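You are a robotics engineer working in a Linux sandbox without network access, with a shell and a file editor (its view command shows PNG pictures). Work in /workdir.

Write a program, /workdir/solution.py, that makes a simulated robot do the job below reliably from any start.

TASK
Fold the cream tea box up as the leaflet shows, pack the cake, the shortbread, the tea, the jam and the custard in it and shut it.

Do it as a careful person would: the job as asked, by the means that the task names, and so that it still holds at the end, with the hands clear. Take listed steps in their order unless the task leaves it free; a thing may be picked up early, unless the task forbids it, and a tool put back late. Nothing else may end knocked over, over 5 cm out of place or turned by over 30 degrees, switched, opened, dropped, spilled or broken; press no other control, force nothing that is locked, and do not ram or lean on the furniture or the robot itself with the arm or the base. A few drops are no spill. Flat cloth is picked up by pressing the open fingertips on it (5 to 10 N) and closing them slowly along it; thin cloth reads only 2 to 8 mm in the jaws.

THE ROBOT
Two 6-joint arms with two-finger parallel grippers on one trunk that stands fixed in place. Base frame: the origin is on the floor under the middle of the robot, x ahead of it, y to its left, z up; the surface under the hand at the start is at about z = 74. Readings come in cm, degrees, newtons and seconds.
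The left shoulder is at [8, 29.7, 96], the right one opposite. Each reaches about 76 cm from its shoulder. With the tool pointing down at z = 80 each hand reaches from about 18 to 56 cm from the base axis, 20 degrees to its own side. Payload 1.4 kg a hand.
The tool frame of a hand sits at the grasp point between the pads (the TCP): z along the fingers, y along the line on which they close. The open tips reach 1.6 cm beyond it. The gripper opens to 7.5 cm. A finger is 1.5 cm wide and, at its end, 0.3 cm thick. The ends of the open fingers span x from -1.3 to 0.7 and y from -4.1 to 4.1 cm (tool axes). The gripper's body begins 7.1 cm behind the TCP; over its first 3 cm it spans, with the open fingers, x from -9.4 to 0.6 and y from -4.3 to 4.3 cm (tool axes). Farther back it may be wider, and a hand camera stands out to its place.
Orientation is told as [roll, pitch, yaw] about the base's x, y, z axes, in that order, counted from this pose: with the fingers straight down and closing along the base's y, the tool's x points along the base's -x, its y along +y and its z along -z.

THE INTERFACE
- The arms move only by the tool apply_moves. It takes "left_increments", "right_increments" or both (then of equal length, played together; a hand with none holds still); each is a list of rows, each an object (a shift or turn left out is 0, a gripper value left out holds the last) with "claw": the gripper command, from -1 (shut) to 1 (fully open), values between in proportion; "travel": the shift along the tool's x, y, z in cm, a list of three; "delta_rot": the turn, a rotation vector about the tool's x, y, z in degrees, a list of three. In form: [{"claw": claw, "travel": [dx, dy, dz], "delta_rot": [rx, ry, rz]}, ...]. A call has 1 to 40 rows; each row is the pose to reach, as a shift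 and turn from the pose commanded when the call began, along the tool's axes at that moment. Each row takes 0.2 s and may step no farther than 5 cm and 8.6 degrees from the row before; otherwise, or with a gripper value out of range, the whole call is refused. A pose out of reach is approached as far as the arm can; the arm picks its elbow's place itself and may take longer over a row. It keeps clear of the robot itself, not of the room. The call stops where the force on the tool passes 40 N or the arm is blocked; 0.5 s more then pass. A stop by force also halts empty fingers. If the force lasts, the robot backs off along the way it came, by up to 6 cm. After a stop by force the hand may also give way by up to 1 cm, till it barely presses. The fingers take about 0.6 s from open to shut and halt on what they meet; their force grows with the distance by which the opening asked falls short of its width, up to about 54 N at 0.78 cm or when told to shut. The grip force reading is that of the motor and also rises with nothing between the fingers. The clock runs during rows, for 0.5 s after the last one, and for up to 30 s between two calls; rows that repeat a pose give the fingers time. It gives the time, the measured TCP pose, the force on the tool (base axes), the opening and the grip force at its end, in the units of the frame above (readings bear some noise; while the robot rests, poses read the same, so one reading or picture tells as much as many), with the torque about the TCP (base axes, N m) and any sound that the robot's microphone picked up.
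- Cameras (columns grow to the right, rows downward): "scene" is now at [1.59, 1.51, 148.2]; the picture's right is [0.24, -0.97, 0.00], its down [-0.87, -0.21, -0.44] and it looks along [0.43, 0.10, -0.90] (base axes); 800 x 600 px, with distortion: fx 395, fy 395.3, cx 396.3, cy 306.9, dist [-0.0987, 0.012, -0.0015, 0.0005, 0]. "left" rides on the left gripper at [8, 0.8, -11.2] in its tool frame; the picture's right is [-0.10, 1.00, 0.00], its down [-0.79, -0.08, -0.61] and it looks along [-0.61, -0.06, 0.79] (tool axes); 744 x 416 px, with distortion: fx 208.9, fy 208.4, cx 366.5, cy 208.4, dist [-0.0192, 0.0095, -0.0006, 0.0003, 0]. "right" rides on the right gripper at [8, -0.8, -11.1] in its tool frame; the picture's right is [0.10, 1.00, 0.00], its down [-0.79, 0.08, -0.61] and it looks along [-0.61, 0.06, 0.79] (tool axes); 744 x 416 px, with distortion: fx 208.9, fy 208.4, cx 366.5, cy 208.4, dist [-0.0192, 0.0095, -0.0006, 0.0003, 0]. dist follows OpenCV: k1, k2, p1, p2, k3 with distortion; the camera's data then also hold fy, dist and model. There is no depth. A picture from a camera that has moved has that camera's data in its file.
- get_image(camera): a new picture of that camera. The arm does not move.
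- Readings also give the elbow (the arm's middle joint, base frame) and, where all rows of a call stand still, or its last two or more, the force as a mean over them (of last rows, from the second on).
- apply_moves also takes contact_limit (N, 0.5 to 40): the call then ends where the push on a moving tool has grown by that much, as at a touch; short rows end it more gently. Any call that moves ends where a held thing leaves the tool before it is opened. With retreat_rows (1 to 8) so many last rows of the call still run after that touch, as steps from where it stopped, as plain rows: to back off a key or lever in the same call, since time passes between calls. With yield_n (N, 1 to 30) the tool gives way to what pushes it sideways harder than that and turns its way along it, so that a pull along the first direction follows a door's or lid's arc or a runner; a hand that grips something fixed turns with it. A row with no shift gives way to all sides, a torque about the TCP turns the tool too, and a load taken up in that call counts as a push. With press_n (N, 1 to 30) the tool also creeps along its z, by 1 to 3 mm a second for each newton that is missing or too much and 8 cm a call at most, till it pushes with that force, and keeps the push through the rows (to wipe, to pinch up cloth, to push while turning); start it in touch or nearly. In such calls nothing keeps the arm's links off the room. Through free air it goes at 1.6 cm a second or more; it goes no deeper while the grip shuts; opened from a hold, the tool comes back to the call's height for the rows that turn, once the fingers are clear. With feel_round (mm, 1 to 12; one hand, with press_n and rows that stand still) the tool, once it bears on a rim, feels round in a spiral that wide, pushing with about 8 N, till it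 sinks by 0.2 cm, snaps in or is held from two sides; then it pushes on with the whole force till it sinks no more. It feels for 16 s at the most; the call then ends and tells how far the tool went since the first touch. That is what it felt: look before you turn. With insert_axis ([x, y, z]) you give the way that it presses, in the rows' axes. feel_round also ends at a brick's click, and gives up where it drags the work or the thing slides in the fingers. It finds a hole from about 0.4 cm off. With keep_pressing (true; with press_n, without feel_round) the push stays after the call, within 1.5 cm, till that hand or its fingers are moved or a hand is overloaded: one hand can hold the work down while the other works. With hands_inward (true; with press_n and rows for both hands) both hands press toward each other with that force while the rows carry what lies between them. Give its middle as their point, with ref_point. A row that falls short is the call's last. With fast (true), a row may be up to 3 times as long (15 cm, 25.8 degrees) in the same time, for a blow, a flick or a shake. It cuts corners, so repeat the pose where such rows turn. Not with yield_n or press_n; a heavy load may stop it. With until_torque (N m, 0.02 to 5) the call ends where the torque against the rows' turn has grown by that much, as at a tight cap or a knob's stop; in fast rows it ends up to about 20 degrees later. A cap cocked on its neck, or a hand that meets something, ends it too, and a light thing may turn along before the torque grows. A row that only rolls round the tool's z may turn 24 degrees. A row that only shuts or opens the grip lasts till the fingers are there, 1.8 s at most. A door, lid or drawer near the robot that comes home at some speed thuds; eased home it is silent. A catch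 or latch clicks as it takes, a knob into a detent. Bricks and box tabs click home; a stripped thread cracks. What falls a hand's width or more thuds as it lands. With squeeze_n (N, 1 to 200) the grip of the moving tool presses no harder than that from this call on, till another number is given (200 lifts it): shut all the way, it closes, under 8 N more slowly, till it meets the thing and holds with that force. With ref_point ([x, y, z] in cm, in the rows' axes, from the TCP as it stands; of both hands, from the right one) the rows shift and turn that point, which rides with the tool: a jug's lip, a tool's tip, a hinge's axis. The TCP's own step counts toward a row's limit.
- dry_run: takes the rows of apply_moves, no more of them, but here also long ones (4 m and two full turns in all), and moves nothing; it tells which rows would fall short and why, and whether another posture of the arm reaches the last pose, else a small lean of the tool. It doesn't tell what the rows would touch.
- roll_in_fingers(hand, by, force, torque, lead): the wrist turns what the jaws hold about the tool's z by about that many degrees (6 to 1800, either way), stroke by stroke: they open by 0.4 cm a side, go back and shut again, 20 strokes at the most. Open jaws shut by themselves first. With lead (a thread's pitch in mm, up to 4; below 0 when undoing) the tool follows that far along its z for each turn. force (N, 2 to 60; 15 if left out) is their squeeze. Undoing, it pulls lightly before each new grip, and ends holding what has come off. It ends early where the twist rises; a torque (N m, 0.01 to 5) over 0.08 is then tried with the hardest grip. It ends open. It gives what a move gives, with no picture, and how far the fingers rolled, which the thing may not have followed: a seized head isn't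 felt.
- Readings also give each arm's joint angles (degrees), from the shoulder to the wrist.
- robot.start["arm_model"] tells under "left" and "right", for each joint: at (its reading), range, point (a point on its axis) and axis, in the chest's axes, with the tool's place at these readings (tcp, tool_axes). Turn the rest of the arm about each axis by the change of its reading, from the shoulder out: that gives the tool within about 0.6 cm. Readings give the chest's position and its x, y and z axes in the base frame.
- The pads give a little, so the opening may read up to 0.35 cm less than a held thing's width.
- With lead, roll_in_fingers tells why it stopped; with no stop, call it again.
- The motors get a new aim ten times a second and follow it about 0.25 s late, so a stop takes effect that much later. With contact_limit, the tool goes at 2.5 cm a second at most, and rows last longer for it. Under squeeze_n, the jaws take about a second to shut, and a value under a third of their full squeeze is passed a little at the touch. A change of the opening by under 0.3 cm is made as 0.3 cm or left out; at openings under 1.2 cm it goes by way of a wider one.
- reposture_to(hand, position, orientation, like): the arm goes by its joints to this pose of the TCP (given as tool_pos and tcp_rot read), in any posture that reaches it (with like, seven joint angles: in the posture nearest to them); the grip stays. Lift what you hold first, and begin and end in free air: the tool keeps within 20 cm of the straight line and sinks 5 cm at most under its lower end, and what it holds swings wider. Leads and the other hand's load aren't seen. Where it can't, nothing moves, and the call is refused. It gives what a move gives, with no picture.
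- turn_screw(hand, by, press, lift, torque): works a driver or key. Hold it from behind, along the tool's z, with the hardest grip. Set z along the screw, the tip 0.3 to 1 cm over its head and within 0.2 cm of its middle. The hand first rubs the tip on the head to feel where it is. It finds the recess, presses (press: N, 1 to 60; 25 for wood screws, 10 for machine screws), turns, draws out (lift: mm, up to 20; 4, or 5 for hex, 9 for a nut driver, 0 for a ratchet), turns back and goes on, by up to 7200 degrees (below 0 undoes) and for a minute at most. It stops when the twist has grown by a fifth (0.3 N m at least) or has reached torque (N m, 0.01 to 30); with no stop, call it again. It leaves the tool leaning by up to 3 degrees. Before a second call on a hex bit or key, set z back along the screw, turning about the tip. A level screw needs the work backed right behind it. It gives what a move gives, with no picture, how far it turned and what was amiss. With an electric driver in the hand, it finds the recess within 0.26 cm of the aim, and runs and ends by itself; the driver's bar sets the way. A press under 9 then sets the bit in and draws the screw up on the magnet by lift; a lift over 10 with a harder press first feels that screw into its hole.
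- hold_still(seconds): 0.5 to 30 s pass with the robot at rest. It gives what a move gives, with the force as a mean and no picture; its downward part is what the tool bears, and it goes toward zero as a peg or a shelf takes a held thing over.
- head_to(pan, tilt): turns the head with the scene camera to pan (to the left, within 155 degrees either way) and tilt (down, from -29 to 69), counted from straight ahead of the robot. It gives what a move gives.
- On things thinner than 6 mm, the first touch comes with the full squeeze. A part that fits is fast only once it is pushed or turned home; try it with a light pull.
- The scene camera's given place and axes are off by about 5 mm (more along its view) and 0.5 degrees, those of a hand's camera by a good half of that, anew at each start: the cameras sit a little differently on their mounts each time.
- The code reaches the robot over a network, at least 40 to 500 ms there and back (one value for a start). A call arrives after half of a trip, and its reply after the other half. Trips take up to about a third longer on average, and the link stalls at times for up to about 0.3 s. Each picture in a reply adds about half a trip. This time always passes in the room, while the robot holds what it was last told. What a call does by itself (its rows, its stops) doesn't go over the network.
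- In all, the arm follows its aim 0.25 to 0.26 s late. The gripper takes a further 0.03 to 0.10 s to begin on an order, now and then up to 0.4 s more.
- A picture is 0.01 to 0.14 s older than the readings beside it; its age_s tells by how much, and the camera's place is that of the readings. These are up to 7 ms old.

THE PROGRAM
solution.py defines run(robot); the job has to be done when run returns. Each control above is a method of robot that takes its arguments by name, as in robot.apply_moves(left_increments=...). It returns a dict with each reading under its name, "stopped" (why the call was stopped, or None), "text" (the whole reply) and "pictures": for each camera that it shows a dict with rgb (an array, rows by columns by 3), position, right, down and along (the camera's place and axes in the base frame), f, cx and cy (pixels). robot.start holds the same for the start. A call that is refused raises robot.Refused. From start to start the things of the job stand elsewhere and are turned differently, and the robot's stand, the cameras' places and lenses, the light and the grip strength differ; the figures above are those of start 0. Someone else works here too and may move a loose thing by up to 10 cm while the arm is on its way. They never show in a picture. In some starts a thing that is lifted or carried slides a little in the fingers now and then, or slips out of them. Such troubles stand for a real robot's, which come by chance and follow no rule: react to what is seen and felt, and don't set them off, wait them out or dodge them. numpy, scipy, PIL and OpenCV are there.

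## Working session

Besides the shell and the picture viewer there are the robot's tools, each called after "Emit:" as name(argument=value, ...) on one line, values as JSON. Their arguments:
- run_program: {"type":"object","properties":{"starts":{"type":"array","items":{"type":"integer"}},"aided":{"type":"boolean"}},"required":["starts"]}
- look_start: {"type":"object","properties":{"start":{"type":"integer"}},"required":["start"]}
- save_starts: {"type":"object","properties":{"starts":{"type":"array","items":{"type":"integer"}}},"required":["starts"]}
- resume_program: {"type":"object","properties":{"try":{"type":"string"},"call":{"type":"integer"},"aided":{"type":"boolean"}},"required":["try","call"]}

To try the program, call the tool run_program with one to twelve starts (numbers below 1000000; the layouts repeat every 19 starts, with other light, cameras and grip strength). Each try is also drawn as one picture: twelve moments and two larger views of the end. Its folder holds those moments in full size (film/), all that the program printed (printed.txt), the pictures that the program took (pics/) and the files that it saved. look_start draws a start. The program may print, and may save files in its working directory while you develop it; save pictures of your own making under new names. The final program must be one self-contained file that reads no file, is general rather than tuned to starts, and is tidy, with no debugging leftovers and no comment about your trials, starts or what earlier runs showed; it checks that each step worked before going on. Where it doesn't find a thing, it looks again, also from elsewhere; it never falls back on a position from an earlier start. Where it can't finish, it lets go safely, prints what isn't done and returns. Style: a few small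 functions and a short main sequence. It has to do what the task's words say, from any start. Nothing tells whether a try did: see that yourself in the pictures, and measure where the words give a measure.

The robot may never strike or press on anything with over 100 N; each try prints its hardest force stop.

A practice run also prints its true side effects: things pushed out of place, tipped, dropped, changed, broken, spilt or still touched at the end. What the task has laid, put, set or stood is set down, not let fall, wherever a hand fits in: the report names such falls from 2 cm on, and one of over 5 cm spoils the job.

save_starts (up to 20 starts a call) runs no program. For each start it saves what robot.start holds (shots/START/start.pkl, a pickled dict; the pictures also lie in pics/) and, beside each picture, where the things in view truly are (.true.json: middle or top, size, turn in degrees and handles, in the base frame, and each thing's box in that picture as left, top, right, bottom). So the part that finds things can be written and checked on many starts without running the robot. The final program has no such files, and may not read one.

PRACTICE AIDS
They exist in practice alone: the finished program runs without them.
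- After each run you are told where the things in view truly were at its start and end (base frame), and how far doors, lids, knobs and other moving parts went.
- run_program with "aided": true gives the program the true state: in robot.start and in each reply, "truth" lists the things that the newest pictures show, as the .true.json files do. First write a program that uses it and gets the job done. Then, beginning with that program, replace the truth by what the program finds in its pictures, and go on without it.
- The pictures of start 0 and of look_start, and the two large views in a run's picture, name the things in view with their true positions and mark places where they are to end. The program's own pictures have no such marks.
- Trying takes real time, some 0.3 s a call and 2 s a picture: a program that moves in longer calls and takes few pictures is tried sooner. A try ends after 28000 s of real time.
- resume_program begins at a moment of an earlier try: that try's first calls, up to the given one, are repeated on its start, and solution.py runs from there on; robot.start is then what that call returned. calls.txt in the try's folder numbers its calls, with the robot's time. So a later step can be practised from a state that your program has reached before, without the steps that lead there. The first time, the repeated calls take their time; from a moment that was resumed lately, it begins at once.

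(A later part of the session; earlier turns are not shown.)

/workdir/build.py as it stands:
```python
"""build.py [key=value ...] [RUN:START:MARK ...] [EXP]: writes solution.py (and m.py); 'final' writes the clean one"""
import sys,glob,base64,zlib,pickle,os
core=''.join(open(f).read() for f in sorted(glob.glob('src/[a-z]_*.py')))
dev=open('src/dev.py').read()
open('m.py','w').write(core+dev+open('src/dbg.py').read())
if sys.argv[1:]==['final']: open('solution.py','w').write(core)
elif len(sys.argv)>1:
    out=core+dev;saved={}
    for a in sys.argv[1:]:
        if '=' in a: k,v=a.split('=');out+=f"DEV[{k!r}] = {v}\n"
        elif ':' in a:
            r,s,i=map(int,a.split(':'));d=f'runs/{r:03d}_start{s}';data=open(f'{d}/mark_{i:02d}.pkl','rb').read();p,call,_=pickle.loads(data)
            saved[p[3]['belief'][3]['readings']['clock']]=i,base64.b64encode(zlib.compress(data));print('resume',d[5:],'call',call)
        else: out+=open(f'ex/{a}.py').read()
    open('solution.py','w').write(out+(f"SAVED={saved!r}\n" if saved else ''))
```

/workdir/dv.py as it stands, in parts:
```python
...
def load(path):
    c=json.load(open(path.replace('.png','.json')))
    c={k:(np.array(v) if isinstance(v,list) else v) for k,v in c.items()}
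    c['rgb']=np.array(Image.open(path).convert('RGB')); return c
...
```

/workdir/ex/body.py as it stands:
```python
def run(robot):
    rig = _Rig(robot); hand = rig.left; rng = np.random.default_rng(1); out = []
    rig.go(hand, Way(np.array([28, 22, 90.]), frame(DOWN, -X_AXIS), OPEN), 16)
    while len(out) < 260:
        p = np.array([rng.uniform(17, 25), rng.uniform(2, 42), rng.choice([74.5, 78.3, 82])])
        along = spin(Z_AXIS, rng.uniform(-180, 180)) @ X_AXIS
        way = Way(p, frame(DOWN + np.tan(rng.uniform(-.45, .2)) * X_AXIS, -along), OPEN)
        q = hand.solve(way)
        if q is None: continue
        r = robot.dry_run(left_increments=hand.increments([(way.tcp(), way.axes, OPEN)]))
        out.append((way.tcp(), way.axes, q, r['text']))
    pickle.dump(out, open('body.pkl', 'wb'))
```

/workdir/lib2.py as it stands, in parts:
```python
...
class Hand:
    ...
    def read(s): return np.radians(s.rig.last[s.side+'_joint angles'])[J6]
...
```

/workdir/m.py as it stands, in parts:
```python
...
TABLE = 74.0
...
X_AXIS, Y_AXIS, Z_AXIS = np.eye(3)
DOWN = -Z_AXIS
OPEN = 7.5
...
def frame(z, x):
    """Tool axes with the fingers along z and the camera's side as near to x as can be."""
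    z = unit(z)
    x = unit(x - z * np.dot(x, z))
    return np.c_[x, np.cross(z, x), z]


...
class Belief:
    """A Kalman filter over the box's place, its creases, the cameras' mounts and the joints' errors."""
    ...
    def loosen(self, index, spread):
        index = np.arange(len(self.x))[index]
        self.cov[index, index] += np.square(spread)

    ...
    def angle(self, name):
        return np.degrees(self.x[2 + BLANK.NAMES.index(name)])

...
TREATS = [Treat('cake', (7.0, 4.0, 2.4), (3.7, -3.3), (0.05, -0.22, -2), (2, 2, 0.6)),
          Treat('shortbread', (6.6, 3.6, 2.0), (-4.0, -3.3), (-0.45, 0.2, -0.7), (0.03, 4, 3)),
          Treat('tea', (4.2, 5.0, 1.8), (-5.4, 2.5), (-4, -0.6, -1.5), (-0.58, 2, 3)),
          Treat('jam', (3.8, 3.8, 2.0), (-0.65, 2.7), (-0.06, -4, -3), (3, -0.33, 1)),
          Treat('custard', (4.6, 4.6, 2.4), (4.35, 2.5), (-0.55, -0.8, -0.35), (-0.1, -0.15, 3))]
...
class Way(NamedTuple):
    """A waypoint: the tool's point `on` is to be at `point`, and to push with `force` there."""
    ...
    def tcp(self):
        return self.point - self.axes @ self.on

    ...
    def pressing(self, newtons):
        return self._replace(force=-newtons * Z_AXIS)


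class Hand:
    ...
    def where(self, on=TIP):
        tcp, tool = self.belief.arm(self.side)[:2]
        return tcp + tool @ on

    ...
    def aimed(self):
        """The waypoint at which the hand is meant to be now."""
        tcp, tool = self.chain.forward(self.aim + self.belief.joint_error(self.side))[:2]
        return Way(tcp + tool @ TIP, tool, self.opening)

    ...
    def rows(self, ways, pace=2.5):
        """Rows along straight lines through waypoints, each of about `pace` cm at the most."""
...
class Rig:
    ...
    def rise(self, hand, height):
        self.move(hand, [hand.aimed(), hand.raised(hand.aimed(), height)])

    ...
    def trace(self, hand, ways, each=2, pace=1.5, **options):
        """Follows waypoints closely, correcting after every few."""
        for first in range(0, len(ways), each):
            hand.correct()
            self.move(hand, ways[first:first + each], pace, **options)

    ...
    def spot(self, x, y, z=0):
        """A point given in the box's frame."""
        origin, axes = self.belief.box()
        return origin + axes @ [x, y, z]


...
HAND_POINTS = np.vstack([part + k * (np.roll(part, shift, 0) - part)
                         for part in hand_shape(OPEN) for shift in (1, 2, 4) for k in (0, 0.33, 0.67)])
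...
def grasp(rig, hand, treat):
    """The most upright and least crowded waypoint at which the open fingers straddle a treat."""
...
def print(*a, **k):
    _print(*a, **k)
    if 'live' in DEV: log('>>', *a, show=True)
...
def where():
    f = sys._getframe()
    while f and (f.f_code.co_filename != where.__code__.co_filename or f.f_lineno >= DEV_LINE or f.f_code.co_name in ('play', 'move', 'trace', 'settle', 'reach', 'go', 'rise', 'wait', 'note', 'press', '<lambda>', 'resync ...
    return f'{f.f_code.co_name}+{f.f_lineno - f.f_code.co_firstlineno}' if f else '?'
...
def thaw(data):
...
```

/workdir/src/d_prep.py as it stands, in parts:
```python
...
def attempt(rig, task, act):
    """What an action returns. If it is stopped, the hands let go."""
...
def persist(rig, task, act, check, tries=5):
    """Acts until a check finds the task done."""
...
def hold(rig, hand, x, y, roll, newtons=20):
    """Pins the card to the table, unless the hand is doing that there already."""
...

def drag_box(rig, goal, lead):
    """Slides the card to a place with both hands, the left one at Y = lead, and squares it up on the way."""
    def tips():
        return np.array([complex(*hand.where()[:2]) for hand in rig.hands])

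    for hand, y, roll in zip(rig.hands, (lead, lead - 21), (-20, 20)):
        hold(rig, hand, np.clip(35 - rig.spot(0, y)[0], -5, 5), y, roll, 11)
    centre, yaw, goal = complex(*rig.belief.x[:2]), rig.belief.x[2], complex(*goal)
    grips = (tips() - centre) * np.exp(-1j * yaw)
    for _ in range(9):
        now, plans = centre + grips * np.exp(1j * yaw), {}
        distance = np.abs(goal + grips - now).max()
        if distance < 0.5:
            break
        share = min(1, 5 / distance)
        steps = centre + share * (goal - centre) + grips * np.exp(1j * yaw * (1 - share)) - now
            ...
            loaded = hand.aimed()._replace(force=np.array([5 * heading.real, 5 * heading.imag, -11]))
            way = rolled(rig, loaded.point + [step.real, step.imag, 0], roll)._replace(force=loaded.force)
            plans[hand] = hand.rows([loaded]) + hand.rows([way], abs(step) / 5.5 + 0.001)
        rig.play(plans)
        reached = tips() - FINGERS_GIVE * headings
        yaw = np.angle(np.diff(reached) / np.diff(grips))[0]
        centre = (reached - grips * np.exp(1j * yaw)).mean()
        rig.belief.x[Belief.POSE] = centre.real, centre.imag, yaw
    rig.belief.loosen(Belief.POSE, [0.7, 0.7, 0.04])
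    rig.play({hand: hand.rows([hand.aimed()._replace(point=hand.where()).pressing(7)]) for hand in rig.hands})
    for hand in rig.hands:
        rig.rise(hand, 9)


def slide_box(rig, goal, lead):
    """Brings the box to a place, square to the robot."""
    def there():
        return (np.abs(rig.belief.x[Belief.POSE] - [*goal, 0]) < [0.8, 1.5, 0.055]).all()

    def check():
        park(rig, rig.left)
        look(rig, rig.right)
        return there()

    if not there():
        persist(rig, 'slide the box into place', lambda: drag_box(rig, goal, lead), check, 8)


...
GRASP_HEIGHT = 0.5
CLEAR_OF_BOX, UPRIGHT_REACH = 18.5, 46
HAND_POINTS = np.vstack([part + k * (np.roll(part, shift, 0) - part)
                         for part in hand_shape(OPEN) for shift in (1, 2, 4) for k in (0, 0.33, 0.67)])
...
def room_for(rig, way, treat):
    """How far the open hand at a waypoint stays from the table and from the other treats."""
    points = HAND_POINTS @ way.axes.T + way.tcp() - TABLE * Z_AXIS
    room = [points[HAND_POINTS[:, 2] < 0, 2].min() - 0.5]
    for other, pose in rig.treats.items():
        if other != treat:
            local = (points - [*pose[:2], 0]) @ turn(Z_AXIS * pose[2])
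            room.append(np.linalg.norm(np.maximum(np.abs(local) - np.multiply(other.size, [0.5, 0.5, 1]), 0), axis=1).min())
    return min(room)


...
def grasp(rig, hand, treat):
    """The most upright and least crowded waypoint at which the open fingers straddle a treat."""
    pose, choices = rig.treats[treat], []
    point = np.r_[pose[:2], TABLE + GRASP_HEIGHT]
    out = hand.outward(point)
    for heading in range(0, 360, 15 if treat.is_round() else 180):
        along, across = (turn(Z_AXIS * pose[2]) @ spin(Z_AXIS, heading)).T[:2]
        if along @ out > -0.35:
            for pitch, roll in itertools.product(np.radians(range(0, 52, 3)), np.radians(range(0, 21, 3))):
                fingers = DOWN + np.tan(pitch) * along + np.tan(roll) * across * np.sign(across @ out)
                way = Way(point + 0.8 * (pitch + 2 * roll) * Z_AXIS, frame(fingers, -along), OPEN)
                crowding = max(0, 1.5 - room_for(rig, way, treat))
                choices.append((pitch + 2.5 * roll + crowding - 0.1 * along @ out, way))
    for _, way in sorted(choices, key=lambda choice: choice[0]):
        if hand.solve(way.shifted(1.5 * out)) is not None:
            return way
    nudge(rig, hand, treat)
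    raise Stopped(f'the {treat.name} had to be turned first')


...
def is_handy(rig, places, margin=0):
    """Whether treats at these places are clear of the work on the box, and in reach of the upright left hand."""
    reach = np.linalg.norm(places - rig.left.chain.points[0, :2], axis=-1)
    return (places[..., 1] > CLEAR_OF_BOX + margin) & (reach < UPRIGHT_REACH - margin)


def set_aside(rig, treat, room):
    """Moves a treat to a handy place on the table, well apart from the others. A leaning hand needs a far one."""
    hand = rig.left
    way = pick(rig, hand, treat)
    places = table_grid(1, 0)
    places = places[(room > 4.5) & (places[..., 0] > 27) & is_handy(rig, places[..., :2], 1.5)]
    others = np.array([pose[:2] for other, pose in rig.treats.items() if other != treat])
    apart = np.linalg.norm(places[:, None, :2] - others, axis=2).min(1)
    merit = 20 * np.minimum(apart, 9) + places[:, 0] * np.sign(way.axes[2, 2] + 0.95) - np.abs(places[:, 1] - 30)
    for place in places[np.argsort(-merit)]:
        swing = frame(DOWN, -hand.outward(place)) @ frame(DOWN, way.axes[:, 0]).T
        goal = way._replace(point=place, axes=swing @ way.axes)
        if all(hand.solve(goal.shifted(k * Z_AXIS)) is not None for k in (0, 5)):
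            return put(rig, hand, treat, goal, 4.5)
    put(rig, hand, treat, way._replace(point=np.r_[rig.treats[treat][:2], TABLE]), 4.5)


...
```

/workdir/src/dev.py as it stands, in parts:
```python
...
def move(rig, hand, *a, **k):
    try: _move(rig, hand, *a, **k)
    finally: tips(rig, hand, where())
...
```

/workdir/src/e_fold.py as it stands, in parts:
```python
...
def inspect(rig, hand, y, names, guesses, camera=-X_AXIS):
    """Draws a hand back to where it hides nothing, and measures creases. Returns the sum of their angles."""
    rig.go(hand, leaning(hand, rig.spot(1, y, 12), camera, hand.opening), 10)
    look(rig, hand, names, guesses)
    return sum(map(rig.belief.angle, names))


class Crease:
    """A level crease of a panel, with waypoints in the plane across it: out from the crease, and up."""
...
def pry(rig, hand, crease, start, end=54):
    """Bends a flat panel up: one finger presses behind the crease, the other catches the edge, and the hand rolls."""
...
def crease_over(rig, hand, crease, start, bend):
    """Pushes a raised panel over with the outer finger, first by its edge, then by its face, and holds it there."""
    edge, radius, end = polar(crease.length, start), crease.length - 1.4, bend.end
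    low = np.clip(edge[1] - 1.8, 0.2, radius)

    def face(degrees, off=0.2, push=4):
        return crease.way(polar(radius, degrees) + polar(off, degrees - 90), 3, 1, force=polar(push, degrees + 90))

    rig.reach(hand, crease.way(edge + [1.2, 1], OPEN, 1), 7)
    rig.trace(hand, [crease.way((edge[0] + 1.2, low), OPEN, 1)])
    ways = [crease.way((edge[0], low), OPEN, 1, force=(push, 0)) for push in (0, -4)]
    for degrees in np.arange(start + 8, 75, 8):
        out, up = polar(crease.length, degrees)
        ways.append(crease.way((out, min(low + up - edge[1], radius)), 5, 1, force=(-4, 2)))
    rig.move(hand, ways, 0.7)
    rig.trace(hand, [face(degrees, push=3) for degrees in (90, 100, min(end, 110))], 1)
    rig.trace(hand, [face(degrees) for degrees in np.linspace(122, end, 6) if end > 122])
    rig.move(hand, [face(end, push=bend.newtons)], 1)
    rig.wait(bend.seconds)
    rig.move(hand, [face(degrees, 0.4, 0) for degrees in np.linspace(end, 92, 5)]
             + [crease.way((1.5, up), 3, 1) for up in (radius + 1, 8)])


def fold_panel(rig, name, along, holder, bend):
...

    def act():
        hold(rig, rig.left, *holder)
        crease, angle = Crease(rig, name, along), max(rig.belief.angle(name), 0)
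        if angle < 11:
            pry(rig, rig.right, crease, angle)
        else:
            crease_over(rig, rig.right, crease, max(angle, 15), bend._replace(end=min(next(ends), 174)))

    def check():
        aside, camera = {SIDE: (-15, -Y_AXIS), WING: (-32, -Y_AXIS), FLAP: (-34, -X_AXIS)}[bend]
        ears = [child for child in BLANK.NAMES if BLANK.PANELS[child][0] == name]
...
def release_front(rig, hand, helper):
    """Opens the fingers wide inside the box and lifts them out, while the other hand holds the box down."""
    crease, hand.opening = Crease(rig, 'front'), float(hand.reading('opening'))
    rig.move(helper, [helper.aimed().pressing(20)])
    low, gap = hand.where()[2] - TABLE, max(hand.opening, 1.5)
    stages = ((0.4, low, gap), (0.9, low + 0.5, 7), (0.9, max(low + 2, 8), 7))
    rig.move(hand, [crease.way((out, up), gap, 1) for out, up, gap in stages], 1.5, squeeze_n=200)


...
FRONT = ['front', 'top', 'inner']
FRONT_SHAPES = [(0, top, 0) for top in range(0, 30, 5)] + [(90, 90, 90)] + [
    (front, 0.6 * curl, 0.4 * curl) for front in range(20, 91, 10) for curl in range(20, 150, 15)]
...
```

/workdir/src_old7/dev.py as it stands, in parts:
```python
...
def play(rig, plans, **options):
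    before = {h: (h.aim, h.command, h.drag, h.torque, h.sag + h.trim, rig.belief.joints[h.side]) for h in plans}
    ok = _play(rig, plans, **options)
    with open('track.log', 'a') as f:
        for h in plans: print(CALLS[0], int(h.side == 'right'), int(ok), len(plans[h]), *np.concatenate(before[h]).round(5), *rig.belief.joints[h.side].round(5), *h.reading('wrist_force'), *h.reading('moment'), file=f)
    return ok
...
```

```bash
cd /workdir; cat > t18.py <<'EOF'
from m import *
import collections
D=pickle.load(open('runs/073_start0/body.pkl','rb'))
print(collections.Counter(re.sub(r'[\d.]+','#',d[3])[:160] for d in D).most_common(5))
bad=np.array(['body' in d[3] for d in D]); other=np.array([('short' in d[3]) for d in D])&~bad
print(bad.sum(),other.sum())
P=np.array([HAND_POINTS@d[1].T+d[0] for d in D])
res=[]
for x0 in np.arange(8,17,.5):
  for z1 in np.arange(84,96,.5):
    for z0 in (60,78,81,84):
      dist=np.hypot(np.maximum(P[...,0]-x0,0),np.maximum(np.maximum(P[...,2]-z1,z0-P[...,2]),0)).min(1)
      for m in np.arange(.05,5,.25):
        res.append((((dist<m)!=bad)[~other].sum(),x0,z1,z0,m))
res.sort();print(np.array(res[:8]))
_,x0,z1,z0,m=res[0]
dist=np.hypot(np.maximum(P[...,0]-x0,0),np.maximum(np.maximum(P[...,2]-z1,z0-P[...,2]),0)).min(1)
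for k in np.where(((dist<m)!=bad)&~other)[0]: print(bad[k],round(dist[k],1),D[k][0],D[k][1][:,0],D[k][1][:,2],re.findall(r'short by [\d.]+',D[k][3]))
EOF
python3 t18.py
```

```text
[('every row is in reach', 87), ('left hand would fall short: row # (row #: the arm would meet the other arm; short by # cm and # degrees; no clear posture reaches the last pose from here)', 53), ('left hand would fall short: row # (row #: the arm would meet the other arm; short by # cm and # degrees; no clear posture reaches the last pose from here; it do', 43), ("left hand would fall short: row # (row #: the arm would meet the robot's body; short by # cm and # degrees; no clear posture reaches the last pose from here)", 39), ("left hand would fall short: row # (row #: the arm would meet the robot's body; short by # cm and # degrees; no clear posture reaches the last pose from here; it", 36)]
76 97
[[ 6.   14.5  84.   84.    1.8 ]
 [ 7.   14.   84.   84.    2.3 ]
 [ 7.   14.5  84.5  84.    1.55]
 [ 7.   15.   84.5  84.    1.3 ]
 [ 7.   15.   85.   84.    0.8 ]
 [ 8.   13.5  84.   84.    2.55]
 [ 8.   14.5  84.   84.    1.55]
 [ 8.   14.5  84.5  60.    1.55]]
True 3.1 [21.75 33.07 83.58] [-0.75 -0.66 -0.11] [ 0.15  0.   -0.99] ['short by 2.2']
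False 1.4 [23.67 25.72 79.89] [-0.06  1.   -0.01] [ 0.1  0.  -1. ] []
True 1.9 [23.2  37.53 83.58] [ 0.82 -0.56  0.11] [ 0.14  0.   -0.99] ['short by 0.8']
True 2.5 [21.15 26.13 79.89] [-0.9   0.41 -0.11] [ 0.13  0.   -0.99] ['short by 4.4']
True 3.3 [20.16 32.16 83.6 ] [-0.93 -0.37  0.01] [-0.01 -0.   -1.  ] ['short by 4.2']
False 1.8 [21.81 41.98 79.89] [-0.78  0.61 -0.11] [ 0.14  0.   -0.99] []
```

```bash
cd /workdir; sed -i 's/    rig.go(hand, Way(np.array(\[28, 22, 90.\])/    rig.go(rig.right, PARK["right"], 18)\n&/; s/< 260/< 700/; s/rng.uniform(2, 42)/rng.uniform(0, 42)/' ex/body.py; python3 build.py body; python3 - <<'EOF'
import json,glob
for n in range(19):
    try: d=json.load(open(f'/workdir/truth/{n}.json'))
    except Exception as e: print(n,e); continue
    if n==0: print(type(d), str(d)[:300])
EOF
```

```text
<class 'dict'> {'cake': [31.2, 29.9, 89.0], 'shortbread': [32.8, 17.8, 20.0], 'tea': [40.6, 28.5, -159.0], 'jam': [34.2, 39.2, -42.0], 'custard': [20.8, 15.1, -172.0], 'box': [34.6, -9.9, 27.0], 'near': 20.0, 'left': 55.0}
```

Emit:
run_program(starts=[0])

```text
start 0: the program ran to its end; ended at 77 s after 706 calls; force stops 0; side effects: none; picture: runs/074_start0/film.png
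truly, at the start (base frame, cm): cream tea box middle [34.6, -9.9, 74.1], turned -153.0 degrees; cake middle [31.2, 29.9, 75.2], turned 89.0 degrees; cream tea box inside top [34.7, -10.1, 74.3], turned -153.0 degrees; shortbread middle [32.8, 17.8, 75.0], turned 20.0 degrees; tea middle [40.6, 28.5, 74.9], turned -159.0 degrees; jam middle [34.2, 39.2, 75.0], turned -42.0 degrees; custard middle [20.8, 15.1, 75.2], turned -172.0 degrees; cream tea box wall top middle [28.3, 2.4, 74.1], turned to -0.0 degrees (shut 90.0, open 0.0); cream tea box inner wall middle [27.0, 5.0, 74.1], turned to -0.0 degrees (shut 90.0, open 0.0); cream tea box front wall middle [29.7, -0.3, 74.1], turned to -0.0 degrees (shut 90.0, open 0.0); cream tea box right front ear middle [18.8, -6.0, 74.1], turned to -0.0 degrees (shut 90.0, open 0.0); cream tea box left front ear middle [40.7, 5.2, 74.1], turned to -0.0 degrees (shut 90.0, open 0.0); cream tea box right side middle [23.7, -15.5, 74.1], turned to 0.0 degrees (shut 90.0, open 0.0); cream tea box left side middle [45.6, -4.3, 74.1], turned to 0.0 degrees (shut 90.0, open 0.0); cream tea box back wall middle [39.6, -19.6, 74.1], turned to -0.0 degrees (shut 90.0, open 0.0); cream tea box right back ear middle [28.6, -25.1, 74.1], turned to 0.0 degrees (shut 90.0, open 0.0)
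truly, at the end (base frame, cm): cream tea box middle [34.6, -9.9, 74.1], turned -153.0 degrees; cake middle [31.2, 29.9, 75.2], turned 89.0 degrees; cream tea box inside top [34.7, -10.1, 74.3], turned -153.0 degrees; shortbread middle [32.8, 17.8, 75.0], turned 20.0 degrees; tea middle [40.6, 28.5, 74.9], turned -159.0 degrees; jam middle [34.2, 39.2, 75.0], turned -42.0 degrees; custard middle [20.8, 15.1, 75.2], turned -172.0 degrees; cream tea box inner wall middle [27.0, 5.0, 74.1], turned to -0.0 degrees (shut 90.0, open 0.0); cream tea box wall top middle [28.3, 2.4, 74.1], turned to -0.0 degrees (shut 90.0, open 0.0); cream tea box left front ear middle [40.7, 5.2, 74.1], turned to -0.0 degrees (shut 90.0, open 0.0); cream tea box front wall middle [29.7, -0.3, 74.1], turned to -0.0 degrees (shut 90.0, open 0.0); cream tea box right lid wing middle [34.4, -34.2, 74.1], turned to 0.0 degrees (shut 90.0, open 0.0); cream tea box right front ear middle [18.8, -6.0, 74.1], turned to -0.0 degrees (shut 90.0, open 0.0); cream tea box right back ear middle [28.6, -25.1, 74.1], turned to 0.0 degrees (shut 90.0, open 0.0); cream tea box left side middle [45.6, -4.3, 74.1], turned to 0.0 degrees (shut 90.0, open 0.0); cream tea box lid flap middle [48.7, -37.5, 74.1], turned to 0.0 degrees (shut 90.0, open 0.0)
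truly, parts that move: cream tea box wall top turns from 90 (shut) to 0 (open) degrees: -0 at the start, -0 to -0 on the way, -0 at the end; cream tea box inner wall turns from 90 (shut) to 0 (open) degrees: -0 at the start, -0 to -0 on the way, -0 at the end; cream tea box front wall turns from 90 (shut) to 0 (open) degrees: -0 at the start, -0 to -0 on the way, -0 at the end; cream tea box right front ear turns from 90 (shut) to 0 (open) degrees: -0 at the start, -0 to -0 on the way, -0 at the end; cream tea box left front ear turns from 90 (shut) to 0 (open) degrees: -0 at the start, -0 to -0 on the way, -0 at the end; cream tea box right side turns from 90 (shut) to 0 (open) degrees: 0 at the start, 0 to 0 on the way, 0 at the end; cream tea box left side turns from 90 (shut) to 0 (open) degrees: 0 at the start, 0 to 0 on the way, 0 at the end; cream tea box back wall turns from 90 (shut) to 0 (open) degrees: -0 at the start, -0 to -0 on the way, -0 at the end
```

```bash
cd /workdir; cat > t18.py <<'EOF'
from m import *
import collections
from scipy.optimize import differential_evolution
D=pickle.load(open('runs/074_start0/body.pkl','rb'))
print(collections.Counter(re.sub(r'[\d.]+','#',d[3])[:90] for d in D).most_common(5))
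bad=np.array(['body' in d[3] for d in D]); other=np.array([('short' in d[3]) for d in D])&~bad
print(bad.sum(),other.sum())
P=np.array([HAND_POINTS@d[1].T+d[0] for d in D])
def dists(v):
    x0,z0,r0,r1,r2,x2=v
    bar=np.hypot(P[...,0]-x0,P[...,2]-z0)-r0
    base=np.hypot(P[...,0]-8,P[...,1]-29.7)-r1
    pole=np.hypot(P[...,0]-x2,P[...,1])-r2
    return np.stack([bar.min(1),base.min(1),pole.min(1)])
def cost(v):
    d=dists(v).min(0); return (1/(1+np.exp(np.clip(-d*np.where(bad,-1,1)*-4,-50,50))))[~other].sum()
r=differential_evolution(cost,[(0,16),(76,92),(0,16),(0,10),(0,14),(-5,8)],seed=1,maxiter=60,popsize=10,tol=1e-3)
print(r.x,r.fun); d=dists(r.x)
for k in np.where(((d.min(0)<0)!=bad)&~other)[0]: print(bad[k],d[:,k],D[k][0],D[k][1][:,0],D[k][1][:,2],re.findall(r'short by [\d.]+',D[k][3]))
import json
near=[(n,k,v) for n in range(19) for k,v in json.load(open(f'truth/{n}.json')).items() if k not in('box','near','left') and v[0]<26]
print(near)
EOF
python3 t18.py
```

```text
[("left hand would fall short: row # (row #: the arm would meet the robot's body; short by # ", 355), ('every row is in reach', 341), ('left hand would fall short: row # (row #: joint # at its end (# is at the shoulder); short', 4)]
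355 4
[13.6  83.88  2.54  3.7   1.04  1.73] 45.913265077924066
False [-0.23  5.26 19.9 ] [23.67 24.9  79.89] [-0.06  1.   -0.01] [ 0.1  0.  -1. ] []
False [-0.04 14.2  13.29] [21.55  6.63 79.88] [-0.16  0.99  0.03] [-0.18 -0.   -0.98] []
True [ 0.08 15.74 13.03] [19.14  4.37 79.8 ] [-0.72  0.64  0.27] [-0.35 -0.   -0.94] ['short by 1.6']
True [ 0.32 14.2   8.27] [17.5   6.93 79.86] [-0.96 -0.2   0.21] [-0.21 -0.   -0.98] ['short by 1.3']
False [-0.29 15.21 12.15] [23.97  8.71 76.1 ] [-0.92 -0.38 -0.05] [ 0.06  0.   -1.  ] []
False [ 0.22 -1.15 22.42] [18.87 25.18 76.1 ] [-0.94  0.34  0.07] [-0.07 -0.   -1.  ] []
False [-0.04 12.96 12.21] [23.45  9.95 76.1 ] [-0.62 -0.78 -0.04] [ 0.07  0.   -1.  ] []
True [ 0.01  4.22 34.41] [19.8  37.47 83.45] [ 0.73 -0.6  -0.34] [-0.42 -0.   -0.91] ['short by 1.6']
True [ 0.08  6.13 20.17] [20.31 19.68 79.77] [-0.26 -0.96  0.11] [-0.4  -0.   -0.92] ['short by 0.8']
False [-0.41  5.23 19.39] [23.15 22.77 76.09] [-0.64 -0.77 -0.06] [ 0.09  0.   -1.  ] []
True [ 0.01  2.82 32.09] [20.88 34.82 83.57] [ 0.66 -0.74 -0.12] [-0.19 -0.   -0.98] ['short by 0.9']
False [-0.17  9.89 15.55] [21.38 15.87 76.03] [-0.15  0.99  0.05] [-0.29 -0.   -0.96] []
False [-0.66  5.19 20.95] [24.78 19.78 76.09] [-0.99  0.1  -0.09] [ 0.09  0.   -1.  ] []
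False [-0.5  19.04 12.77] [22.85  0.53 76.1 ] [-0.09  1.    0.  ] [-0.01 -0.   -1.  ] []
False [-0.73 10.61 14.71] [22.56 16.66 76.08] [ 0.11  0.99 -0.02] [-0.16 -0.   -0.99] []
False [-0.69 13.15 13.18] [21.18  9.03 76.05] [-0.07  1.    0.02] [-0.24 -0.   -0.97] []
True [ 0.12 20.59 10.76] [22.37  2.2  79.85] [ 0.88  0.42 -0.23] [-0.25 -0.   -0.97] ['short by 1.7']
True [ 0.99  1.51 32.24] [21.58 39.58 83.58] [-0.69 -0.72 -0.1 ] [ 0.15  0.   -0.99] ['short by 4.8']
True [ 0.31 17.85  8.56] [18.92  1.51 83.56] [ 0.98  0.06 -0.21] [-0.21 -0.   -0.98] ['short by 3.9']
False [-0.33  4.   29.47] [19.55 34.44 76.01] [-0.6  -0.77  0.22] [-0.34 -0.   -0.94] []
False [-0.05  2.02 21.09] [21.73 22.89 76.1 ] [-1.   -0.05 -0.08] [ 0.08  0.   -1.  ] []
True [ 0.09  9.77 16.26] [20.52 10.52 79.8 ] [-0.33 -0.94  0.12] [-0.34 -0.   -0.94] ['short by 0.5']
True [ 0.27 18.58  7.68] [17.51  2.14 79.85] [-0.94 -0.23  0.24] [-0.25 -0.   -0.97] ['short by 1.6']
True [ 0.07 12.32 14.08] [18.96  8.44 83.52] [-0.83  0.5   0.27] [-0.31 -0.   -0.95] ['short by 0.8']
False [-0.71  4.1  22.73] [22.2  28.38 76.1 ] [-0.27  0.96  0.02] [-0.06 -0.   -1.  ] []
False [-0.87 11.86 17.38] [25.03 16.13 76.05] [ 0.55  0.83 -0.13] [-0.24 -0.   -0.97] []
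False [-0.51  5.16 34.33] [23.08 37.25 76.09] [-0.96  0.26 -0.08] [ 0.09  0.   -1.  ] []
False [-0.35  6.96 18.09] [19.82 17.52 75.97] [-0.46  0.87  0.19] [-0.39 -0.   -0.92] []
[(0, 'custard', [20.8, 15.1, -172.0]), (1, 'tea', [21.9, 7.5, -141.0]), (4, 'cake', [25.2, 30.5, -166.0]), (4, 'tea', [25.9, 16.0, 123.0]), (9, 'cake', [24.3, 31.7, 40.0]), (14, 'tea', [25.9, 15.7, 72.0]), (15, 'shortbread', [23.2, 19.6, 3.0]), (16, 'tea', [22.0, 13.4, -13.0]), (17, 'tea', [25.7, 1.8, 9.0])]
```

```bash
cd /workdir; python3 - <<'EOF'
import re
def sub(f,a,b,n=1):
    s=open(f).read(); assert s.count(a)>=1,(f,a); open(f,'w').write(s.replace(a,b) if n==0 else s.replace(a,b,n))
D='src/d_prep.py';E='src/e_fold.py'
sub(D,'''CLEAR_OF_BOX, UPRIGHT_REACH = 18.5, 46
''','''CLEAR_OF_BOX, CLEAR_OF_CHEST, UPRIGHT_REACH = 18.5, 26.5, 46
CHEST_RIM, CHEST_MARGIN = (13.6, 83.9 - TABLE), 2.5
''')
sub(D,'''    """How far the open hand at a waypoint stays from the table and from the other treats."""
    points = HAND_POINTS @ way.axes.T + way.tcp() - TABLE * Z_AXIS
    room = [points[HAND_POINTS[:, 2] < 0, 2].min() - 0.5]
''','''    """How far the open hand, coming down to a waypoint, stays from the chest, the table and the other treats."""
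    points = HAND_POINTS @ way.axes.T + way.tcp() - TABLE * Z_AXIS
    room = [np.hypot(*np.maximum(points[:, ::2] - CHEST_RIM, 0).T).min() - CHEST_MARGIN,
            points[HAND_POINTS[:, 2] < 0, 2].min() - 0.5]
''')
sub(D,'''            for pitch, roll in itertools.product(np.radians(range(0, 52, 3)), np.radians(range(0, 21, 3))):
                fingers = DOWN + np.tan(pitch) * along + np.tan(roll) * across * np.sign(across @ out)
                way = Way(point + 0.8 * (pitch + 2 * roll) * Z_AXIS, frame(fingers, -along), OPEN)
                crowding = max(0, 1.5 - room_for(rig, way, treat))
                choices.append((pitch + 2.5 * roll + crowding - 0.1 * along @ out, way))
''','''            for pitch, roll in itertools.product(np.radians(range(-24, 53, 4)), np.radians(range(-20, 21, 4))):
                fingers, lean = DOWN + np.tan(pitch) * along + np.tan(roll) * across, abs(pitch) + 2.2 * abs(roll)
                way = Way(point + 0.75 * lean * Z_AXIS, frame(fingers, -along), OPEN)
                crowding = max(0, 1.5 - room_for(rig, way, treat))
                choices.append((lean + crowding - 0.1 * along @ out, way))
''')
sub(D,'''    """Whether treats at these places are clear of the work on the box, and in reach of the upright left hand."""
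    reach = np.linalg.norm(places - rig.left.chain.points[0, :2], axis=-1)
    return (places[..., 1] > CLEAR_OF_BOX + margin) & (reach < UPRIGHT_REACH - margin)
''','''    """Whether treats at these places are clear of the work on the box, and in reach of the upright left hand."""
    reach = np.linalg.norm(places - rig.left.chain.points[0, :2], axis=-1)
    return (places - margin > (CLEAR_OF_CHEST, CLEAR_OF_BOX)).all(-1) & (reach < UPRIGHT_REACH - margin)
''')
sub(D,"places = places[(room > 4.5) & (places[..., 0] > 27) & is_handy","places = places[(room > 4.5) & is_handy")
# slide with a detour
sub(D,'''def drag_box(rig, goal, lead):
    """Slides the card to a place with both hands, the left one at Y = lead, and squares it up on the way."""
    def tips():
        return np.array([complex(*hand.where()[:2]) for hand in rig.hands])

    for hand, y, roll in zip(rig.hands, (lead, lead - 21), (-20, 20)):
        hold(rig, hand, np.clip(35 - rig.spot(0, y)[0], -5, 5), y, roll, 11)
    centre, yaw, goal''','''def drag_box(rig, goal):
    """Slides the card under both hands' fingertips to a place, and squares it up on the way."""
    def tips():
        return np.array([complex(*hand.where()[:2]) for hand in rig.hands])

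    centre, yaw, goal''')
sub(D,'''    rig.belief.loosen(Belief.POSE, [0.7, 0.7, 0.04])
    rig.play({hand: hand.rows([hand.aimed()._replace(point=hand.where()).pressing(7)]) for hand in rig.hands})
    for hand in rig.hands:
        rig.rise(hand, 9)


def slide_box(rig, goal, lead):
    """Brings the box to a place, square to the robot."""
    def there():
        return (np.abs(rig.belief.x[Belief.POSE] - [*goal, 0]) < [0.8, 1.5, 0.055]).all()

''','''    rig.play({hand: hand.rows([hand.aimed()._replace(point=hand.where()).pressing(11)]) for hand in rig.hands})


def slide_box(rig, goal, lead):
    """Brings the box to a place, square to the robot, with the left hand at Y = lead."""
    def there():
        return (np.abs(rig.belief.x[Belief.POSE] - [*goal, 0]) < [0.9, 1.5, 0.06]).all()

    def act():
        for hand, y, roll in zip(rig.hands, (lead, lead - 21), (-20, 20)):
            hold(rig, hand, np.clip(35 - rig.spot(0, y)[0], -5, 5), y, roll, 11)
        rig.belief.loosen(Belief.POSE, [0.7, 0.7, 0.04])
        if np.linalg.norm(rig.belief.x[:2] - goal) < 4:
            drag_box(rig, np.add(goal, [0, -4]))  # card that only turns slips under the fingers
        drag_box(rig, goal)
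        for hand in rig.hands:
            rig.rise(hand, 9)

''')
sub(D,"persist(rig, 'slide the box into place', lambda: drag_box(rig, goal, lead), check, 8)","persist(rig, 'slide the box into place', act, check, 8)")
# crease_over: push harder where the finger lags
sub(E,'''    rig.trace(hand, [face(degrees, push=3) for degrees in (90, 100, min(end, 110))], 1)
    rig.trace(hand, [face(degrees) for degrees in np.linspace(122, end, 6) if end > 122])
''','''    push = 3
    for degrees in np.r_[np.arange(90, end - 5, 11), end]:
        for _ in range(3 if 105 < degrees < 140 else 1):
            way = face(degrees, push=push)
            rig.trace(hand, [way])
            if degrees < 105 or np.linalg.norm(hand.where(way.on) - way.point) < 0.6:
                break
            push = min(push + 1.2, 8)
''')
sub(E,'''    rig.move(helper, [helper.aimed().pressing(20)])
    low, gap''','''    rig.move(helper, [helper.aimed().pressing(20)])
    hand.trim = np.zeros(6)
    low, gap''')
sub(E,"+ [(90, 90, 90)] + [","+ [(90, 90, 90), (90, 79, 101)] + [")
sub(E,'''    def act():
        hold(rig, rig.right, *holder)
        pry(rig, rig.left, Crease(rig, 'inner', -2.3), max(rig.belief.angle('top'), 0), 62)

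    persist(rig, 'lift the front edge', act, lambda: inspect(rig, rig.left, 22, ['top'], range(0, 40, 2)) > 3.5)
''','''    def act():
        hold(rig, rig.right, *holder)
        pry(rig, rig.left, Crease(rig, 'inner', -2.3), max(rig.belief.angle('top'), next(lifts)), 62)

    lifts = itertools.count(0, 4)
    for _ in range(3):
        attempt(rig, 'lift the front edge', act)
        if inspect(rig, rig.left, 22, ['top'], range(0, 40, 2)) > 4:
            break
''')
EOF
grep -n "stage(globals" src/dev.py; cat t14.py
```

```text
124:for _n in ('find_box', 'calibrate', 'park', 'clear_the_way', 'slide_box', 'feel', 'look', 'persist'): globals()[_n] = stage(globals()[_n])
"""t14.py GLOB...: redo saved looks and compare with the truth"""
from m import *
from m import _look
import sys
from multiprocessing import Pool
def one(f):
    rig,names,guesses,pics=load_look(f);b=rig.belief
    if not names: return None
    if names==FRONT: guesses=FRONT_SHAPES
    if names==LID: guesses=LID_SHAPES
    it=iter(pics);rig.picture=lambda n:b.view(*next(it));t=time.time();redo(rig,names,guesses)
    bad=abs(sum(tang(n)-b.angle(n) for n in names))>5 or abs(tang(names[0])-b.angle(names[0]))>5
    return bad,' '.join(map(str,[f[5:].replace('start','').replace('/look','')[:-4],f'{b.share:.2f} {time.time()-t:.1f}s',*compare(rig,names)[2:]]))
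fs=[f for g in sys.argv[1:] if g!='-a' for f in sorted(glob.glob(f'runs/{g}/look_*.pkl'))]
np.set_printoptions(precision=1)
with Pool(2) as p: rs=[r for r in p.map(one,fs) if r]
for bad,t in rs:
    if bad or '-a' in sys.argv: print('!' if bad else ' ',t)
print(sum(r[0] for r in rs),'of',len(rs))
```

```bash
cd /workdir; sed -i "s/'feel', 'look', 'persist'): globals/'feel', 'look', 'persist', 'lift_front_edge'): globals/" src/dev.py; python3 build.py; cat > t19.py <<'EOF'
from m import *
import json,m
rig=thaw(open('runs/072_start2/mark_05.pkl','rb').read())[0]
m.nudge=lambda *a:None
for n in range(19):
    d=json.load(open(f'truth/{n}.json')); rig.treats={t:np.array([*d[t.name][:2],np.radians(d[t.name][2])]) for t in TREATS}
    for t in TREATS:
        p=rig.treats[t]
        if p[0]>27.5 and np.hypot(p[0]-8,p[1]-29.7)<44: continue
        t0=time.time()
        try: w=grasp(rig,rig.left,t)
        except Stopped: print(n,t.name,p[:2],'NUDGE'); continue
        print(n,t.name,p[:2],'z',(w.axes[:,2]*10).round()/10,'x',w.axes[:,0],'room %.1f h %.1f t %.1f'%(room_for(rig,w,t),w.point[2]-TABLE,time.time()-t0))
EOF
OMP_NUM_THREADS=1 python3 t19.py; OMP_NUM_THREADS=1 python3 t14.py '072_start*'
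```

```text
0 custard [20.8 15.1] z [-0.1  0.1 -1. ] x [-0.92  0.37  0.14] room 1.7 h 0.6 t 0.8
1 cake [52.2 -2.5] z [ 0.3 -0.1 -0.9] x [-0.86  0.38 -0.34] room 2.1 h 0.8 t 0.2
1 tea [21.9  7.5] z [-0.1 -0.1 -1. ] x [-0.77 -0.62  0.14] room 1.5 h 0.6 t 0.1
1 custard [41.8  1.2] z [ 0.  0. -1.] x [-0.8  0.6  0. ] room 2.1 h 0.5 t 0.9
2 shortbread [26.8  9.7] z [ 0.  0. -1.] x [-0.39  0.92  0.  ] room 2.1 h 0.5 t 0.1
2 tea [55.1  5.8] z [ 0.3 -0.1 -1. ] x [-0.94  0.2  -0.28] room 2.1 h 0.7 t 0.2
2 jam [44.3  3. ] z [ 0.  0. -1.] x [-0.88  0.47  0.  ] room 2.1 h 0.5 t 0.8
2 custard [27.2 -0.9] z [ 0.  0. -1.] x [-0.48  0.87  0.  ] room 2.1 h 0.5 t 0.9
3 jam [26.5 11.3] z [ 0.  0. -1.] x [-0.66  0.75  0.  ] room 2.1 h 0.5 t 0.8
3 custard [ 58.4 -11.4] z [ 0.5 -0.5 -0.7] x [-0.51  0.51 -0.69] room 1.7 h 1.1 t 8.6
4 cake [25.2 30.5] z [-0.1 -0.  -1. ] x [-0.97 -0.24  0.07] room 1.7 h 0.6 t 0.1
4 tea [25.9 16. ] z [ 0.  0. -1.] x [-0.54  0.84  0.  ] room 2.1 h 0.5 t 0.1
5 cake [54.9  7.4] z [ 0.2 -0.2 -1. ] x [-0.64  0.71 -0.28] room 2.1 h 0.7 t 0.2
5 custard [70.2  7.3] z [ 0.6 -0.4 -0.7] x [-0.52  0.43 -0.74] room 1.3 h 1.2 t 14.1
6 cake [59.2 16.5] z [ 0.1 -0.  -1. ] x [0.5  0.87 0.  ] room 1.7 h 0.6 t 0.2
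6 shortbread [54.1  6.3] z [ 0.3  0.  -1. ] x [-0.96 -0.05 -0.28] room 0.0 h 0.7 t 0.2
6 custard [50.8 12.2] z [-0.   0.1 -1. ] x [-0.05  1.    0.07] room 1.5 h 0.6 t 0.8
7 cake [52.2 27.4] z [ 0.  0. -1.] x [-0.78 -0.63  0.  ] room 2.1 h 0.5 t 0.1
7 shortbread [61.7 10.5] z [ 0.2 -0.6 -0.8] x [-0.26  0.76 -0.59] room 1.9 h 1.0 t 0.5
8 cake [54.5  5.1] z [ 0.1 -0.3 -0.9] x [-0.37  0.86 -0.34] room 2.1 h 0.8 t 0.2
8 tea [54.8 31.1] z [ 0.1 -0.  -1. ] x [-0.92  0.39 -0.07] room 2.1 h 0.6 t 0.1
9 cake [24.3 31.7] z [-0.1 -0.  -1. ] x [-0.76 -0.64  0.07] room 1.7 h 0.6 t 0.1
9 jam [53.3 17.2] z [ 0.  0. -1.] x [-0.87 -0.48  0.  ] room 2.1 h 0.5 t 0.9
10 cake [53.9 15.2] z [ 0.  0. -1.] x [-0.34 -0.94  0.  ] room 2.1 h 0.5 t 0.1
10 shortbread [62.6  8.1] z [ 0.5  0.2 -0.8] x [-0.55 -0.66 -0.51] room 1.3 h 1.3 t 1.1
10 tea [48.   6.6] z [ 0.  0. -1.] x [-0.21  0.98  0.  ] room 2.1 h 0.5 t 0.1
11 shortbread [56.6  3.1] z [ 0.2 -0.4 -0.9] x [-0.43  0.77 -0.47] room 0.5 h 1.0 t 0.6
11 custard [49.4  2.5] z [ 0. -0. -1.] x [0.39 0.92 0.  ] room 1.5 h 0.5 t 0.8
12 jam [27.2 11.1] z [ 0.  0. -1.] x [-0.47  0.88  0.  ] room 2.1 h 0.5 t 0.9
12 custard [57.2  1.7] z [ 0.4 -0.2 -0.9] x [-0.81  0.43 -0.41] room 2.0 h 0.8 t 3.9
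13 cake [55.2 13. ] z [ 0.2  0.  -1. ] x [-0.98 -0.03 -0.21] room 2.1 h 0.7 t 0.1
13 shortbread [64.5 20.8] z [ 0.5  0.1 -0.9] x [-0.85 -0.23 -0.47] room 2.0 h 0.9 t 0.3
14 cake [48.8  9.8] z [ 0. -0. -1.] x [0.22 0.97 0.  ] room 2.1 h 0.5 t 0.1
14 tea [25.9 15.7] z [ 0.  0. -1.] x [-0.31 -0.95  0.  ] room 2.1 h 0.5 t 0.1
15 shortbread [23.2 19.6] z [-0.1 -0.  -1. ] x [-0.99 -0.05  0.14] room 1.9 h 0.6 t 0.1
15 tea [52.8 18.1] z [ 0.  0. -1.] x [-0.62  0.79  0.  ] room 1.9 h 0.5 t 0.1
15 jam [59.9 24.1] z [ 0.1  0.  -1. ] x [ 0.02 -1.    0.  ] room 1.9 h 0.6 t 2.0
16 cake [54.6 18.5] z [ 0. -0. -1.] x [0.21 0.98 0.  ] room 2.1 h 0.5 t 0.1
16 tea [22.  13.4] z [-0.1  0.  -1. ] x [-0.96  0.22  0.14] room 1.7 h 0.6 t 0.1
17 cake [55.6 10.3] z [ 0.2  0.1 -1. ] x [-0.86 -0.44 -0.28] room 2.1 h 0.7 t 0.2
17 tea [25.7  1.8] z [-0.1 -0.  -1. ] x [-0.99 -0.16  0.07] room 2.0 h 0.6 t 0.1
17 jam [27.1 13.5] z [ 0.  0. -1.] x [-0.93  0.36  0.  ] room 1.9 h 0.5 t 0.8
18 cake [56.4 14. ] z [ 0.2 -0.1 -1. ] x [-0.92  0.33 -0.21] room 2.1 h 0.7 t 0.1
18 tea [47.9 10.2] z [ 0.  0. -1.] x [-0.96 -0.29  0.  ] room 2.1 h 0.5 t 0.1
! 072_10_0431 0.78 2.5s [-0.9  0.1  0.5] front:90/89 top:80/84 inner:99/56
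! 072_10_0607 0.68 5.5s [-1.   0.1 -0.1] back:18/18 lid:12?/-1
! 072_2_0708 0.74 5.8s [0.  0.3 1. ] back:17/17 lid:13?/-1
! 072_5_0228 0.66 5.2s [ 0.  -1.  -0.9] LS:95?/98 LFE:-37/-31 LBE:-37/-35
! 072_5_0374 0.68 6.2s [ 0.1 -1.1 -0.9] front:50/51 top:31/17 inner:2/9
5 of 118
```

```bash
cd /workdir; cat ov.py | head -20; python3 ov.py 72 10 raw 431
```

```text
"""ov.py RUN START mode calls...: draws looks; mode raw / true / fit"""
from m import *
from m import _look
import sys
d=f'runs/{int(sys.argv[1]):03d}_start{sys.argv[2]}';mode=sys.argv[3];tiles=[]
for c in sys.argv[4:]:
    rig,names,guesses,pics=load_look(f'{d}/look_{int(c):04d}.pkl');b=rig.belief
    cams=[b.view(n,p) for n,p in pics]
    if mode!='fit': truthful(rig);b.loosen(Belief.POSE,[.3,.3,.01]);b.fit(cams)
    else:
        it=iter(cams);rig.picture=lambda n:next(it);print(redo(rig,names,guesses),*compare(rig,names))
    for cam in cams:
        z=3 if cam.name=='scene' else 1
        im=overlay(b,cam,z) if mode!='raw' else cv2.resize(cam.rgb,None,fx=z,fy=z,interpolation=cv2.INTER_CUBIC)
        if z>1: u,v=(cam.project(rig.spot(0,0,2))*z).astype(int);im=im[v-208:v+208,u-260:u+260]
        tiles.append(im)
    tiles[-2:]=[np.hstack(tiles[-2:])]
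sheet(tiles,1)
```

View /workdir/v/a.png

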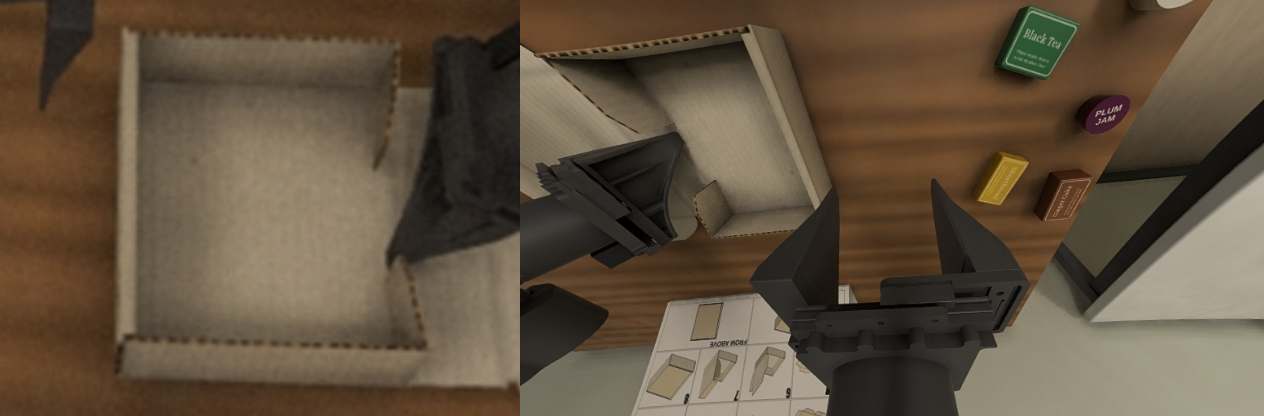

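```bash
cd /workdir; grep -H click runs/0[67]*/steps.log | sed 's/runs.//; s/.steps.log://' | cut -c1-100 | tail -32; grep -h -A12 '#25' runs/072_start{2,5}/moves.log | cut -c1-150
```

```text
067_start9 !! 440 lock_tabs+7 heard: click, click
071_start9 !! 372 lock_tabs+10 heard: click, click
072_start10 !! 424 lock_tabs+10 heard: click, click
072_start2 !! 462 lock_tabs+5 heard: click, click
072_start3 !! 412 lock_tabs+10 heard: click, click
072_start5 !! 414 lock_tabs+10 heard: click, click
#25 seat the tabs c467 t942
469 seat_tabs+3 l aim [-0. 7.6 6.8] tips [0.8 7.5 6.3] [-0.7 7.5 6.3] F [-5. 6. 0.] w 1.51 0.0 | [38.6 -10.5 0.]
470 seat_tabs+3 l aim [-0. 7.6 6.8] tips [0.8 7.6 6.7] [-0.7 7.6 6.7] F [-2. 2. -2.] w 1.51 0.0 |
471 seat_tabs+5 l aim [-0. 7.6 5.6] tips [0.9 7.6 5.7] [-0.6 7.6 5.6] F [1. -4. 7.] w 1.51 0.0 | front:90
472 seat_tabs+5 l aim [-0. 7.6 5.6] tips [0.8 7.6 5.5] [-0.7 7.6 5.5] F [3. -5. 16.] w 1.51 0.2 | top:85 inner:94
473 seat_tabs+5 l aim [-0. 7.6 5.6] tips [0.7 7.5 5.3] [-0.8 7.5 5.3] F [-2. 1. 21.] w 1.51 0.1 | top:90 inner:89
474 seat_tabs+5 l aim [-0. 7.6 5.6] tips [0.6 7.6 5.1] [-0.9 7.6 5.1] F [-2. 0. 27.] w 1.51 0.3 |
475 seat_tabs+6 l aim [-0. 7.6 10.] tips [1.1 7.5 9.6] [-0.4 7.5 9.6] F [-1. 0. -1.] w 1.51 0.0 |
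 look 478 0.85 [38.6 -10.5 0.] err [0.1 0.3 0.9] front:90/90 top:90/91 inner:89/90
#26 clear_the_way c478 t963
#27 slide_box c480 t970
#27 slide the box into place c480 t970
483 hold+7 l aim [-3.7 1. 1.5] tips [-3.4 0.9 1.5] F [-2. 1. 2.] w 0.0 43.7 |
--
#25 seat the tabs c419 t796
421 seat_tabs+3 l aim [-0. 7.6 6.8] tips [0.9 7.6 6.3] [-0.6 7.7 6.3] F [1. -1. 2.] w 1.48 0.0 |
422 seat_tabs+3 l aim [-0. 7.6 6.8] tips [0.7 7.7 6.5] [-0.8 7.7 6.4] F [-6. 5. -1.] w 1.48 0.1 |
423 seat_tabs+3 l aim [-0. 7.6 6.8] tips [0.8 7.6 6.8] [-0.7 7.6 6.8] F [-3. 2. -1.] w 1.48 0.1 |
424 seat_tabs+5 l aim [-0. 7.6 5.6] tips [0.7 7.6 5.6] [-0.8 7.6 5.6] F [3. -4. 7.] w 1.48 0.1 | inner:98
425 seat_tabs+5 l aim [-0. 7.6 5.6] tips [0.6 7.6 5.5] [-0.8 7.6 5.5] F [1. -1. 14.] w 1.48 0.0 | top:81
426 seat_tabs+5 l aim [-0. 7.6 5.6] tips [0.5 7.6 5.3] [-0.9 7.6 5.4] F [-1. -0. 21.] w 1.48 0.0 | top:89 inner:90
427 seat_tabs+5 l aim [-0. 7.6 5.6] tips [0.4 7.7 5.2] [-1.1 7.7 5.2] F [-2. 1. 26.] w 1.48 0.0 | top:90 inner:89
428 seat_tabs+6 l aim [-0. 7.6 10.] tips [0.9 7.5 10.1] [-0.6 7.5 10.1] F [0. -1. -1.] w 1.48 0.0 |
 look 431 0.74 [38.4 -9.5 0.] err [0.1 -1. -1.3] front:90/89 top:90/91 inner:89/91 RS:89/96
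#26 clear_the_way c431 t820
#26 set the jam aside c433 t831
435 pick+4 l aim [10.9 29.2 4.3] tips [12.2 33. 4.2] [10.4 25.7 4.2] F [2. -1. 2.] w 7.47 0.1 |
```

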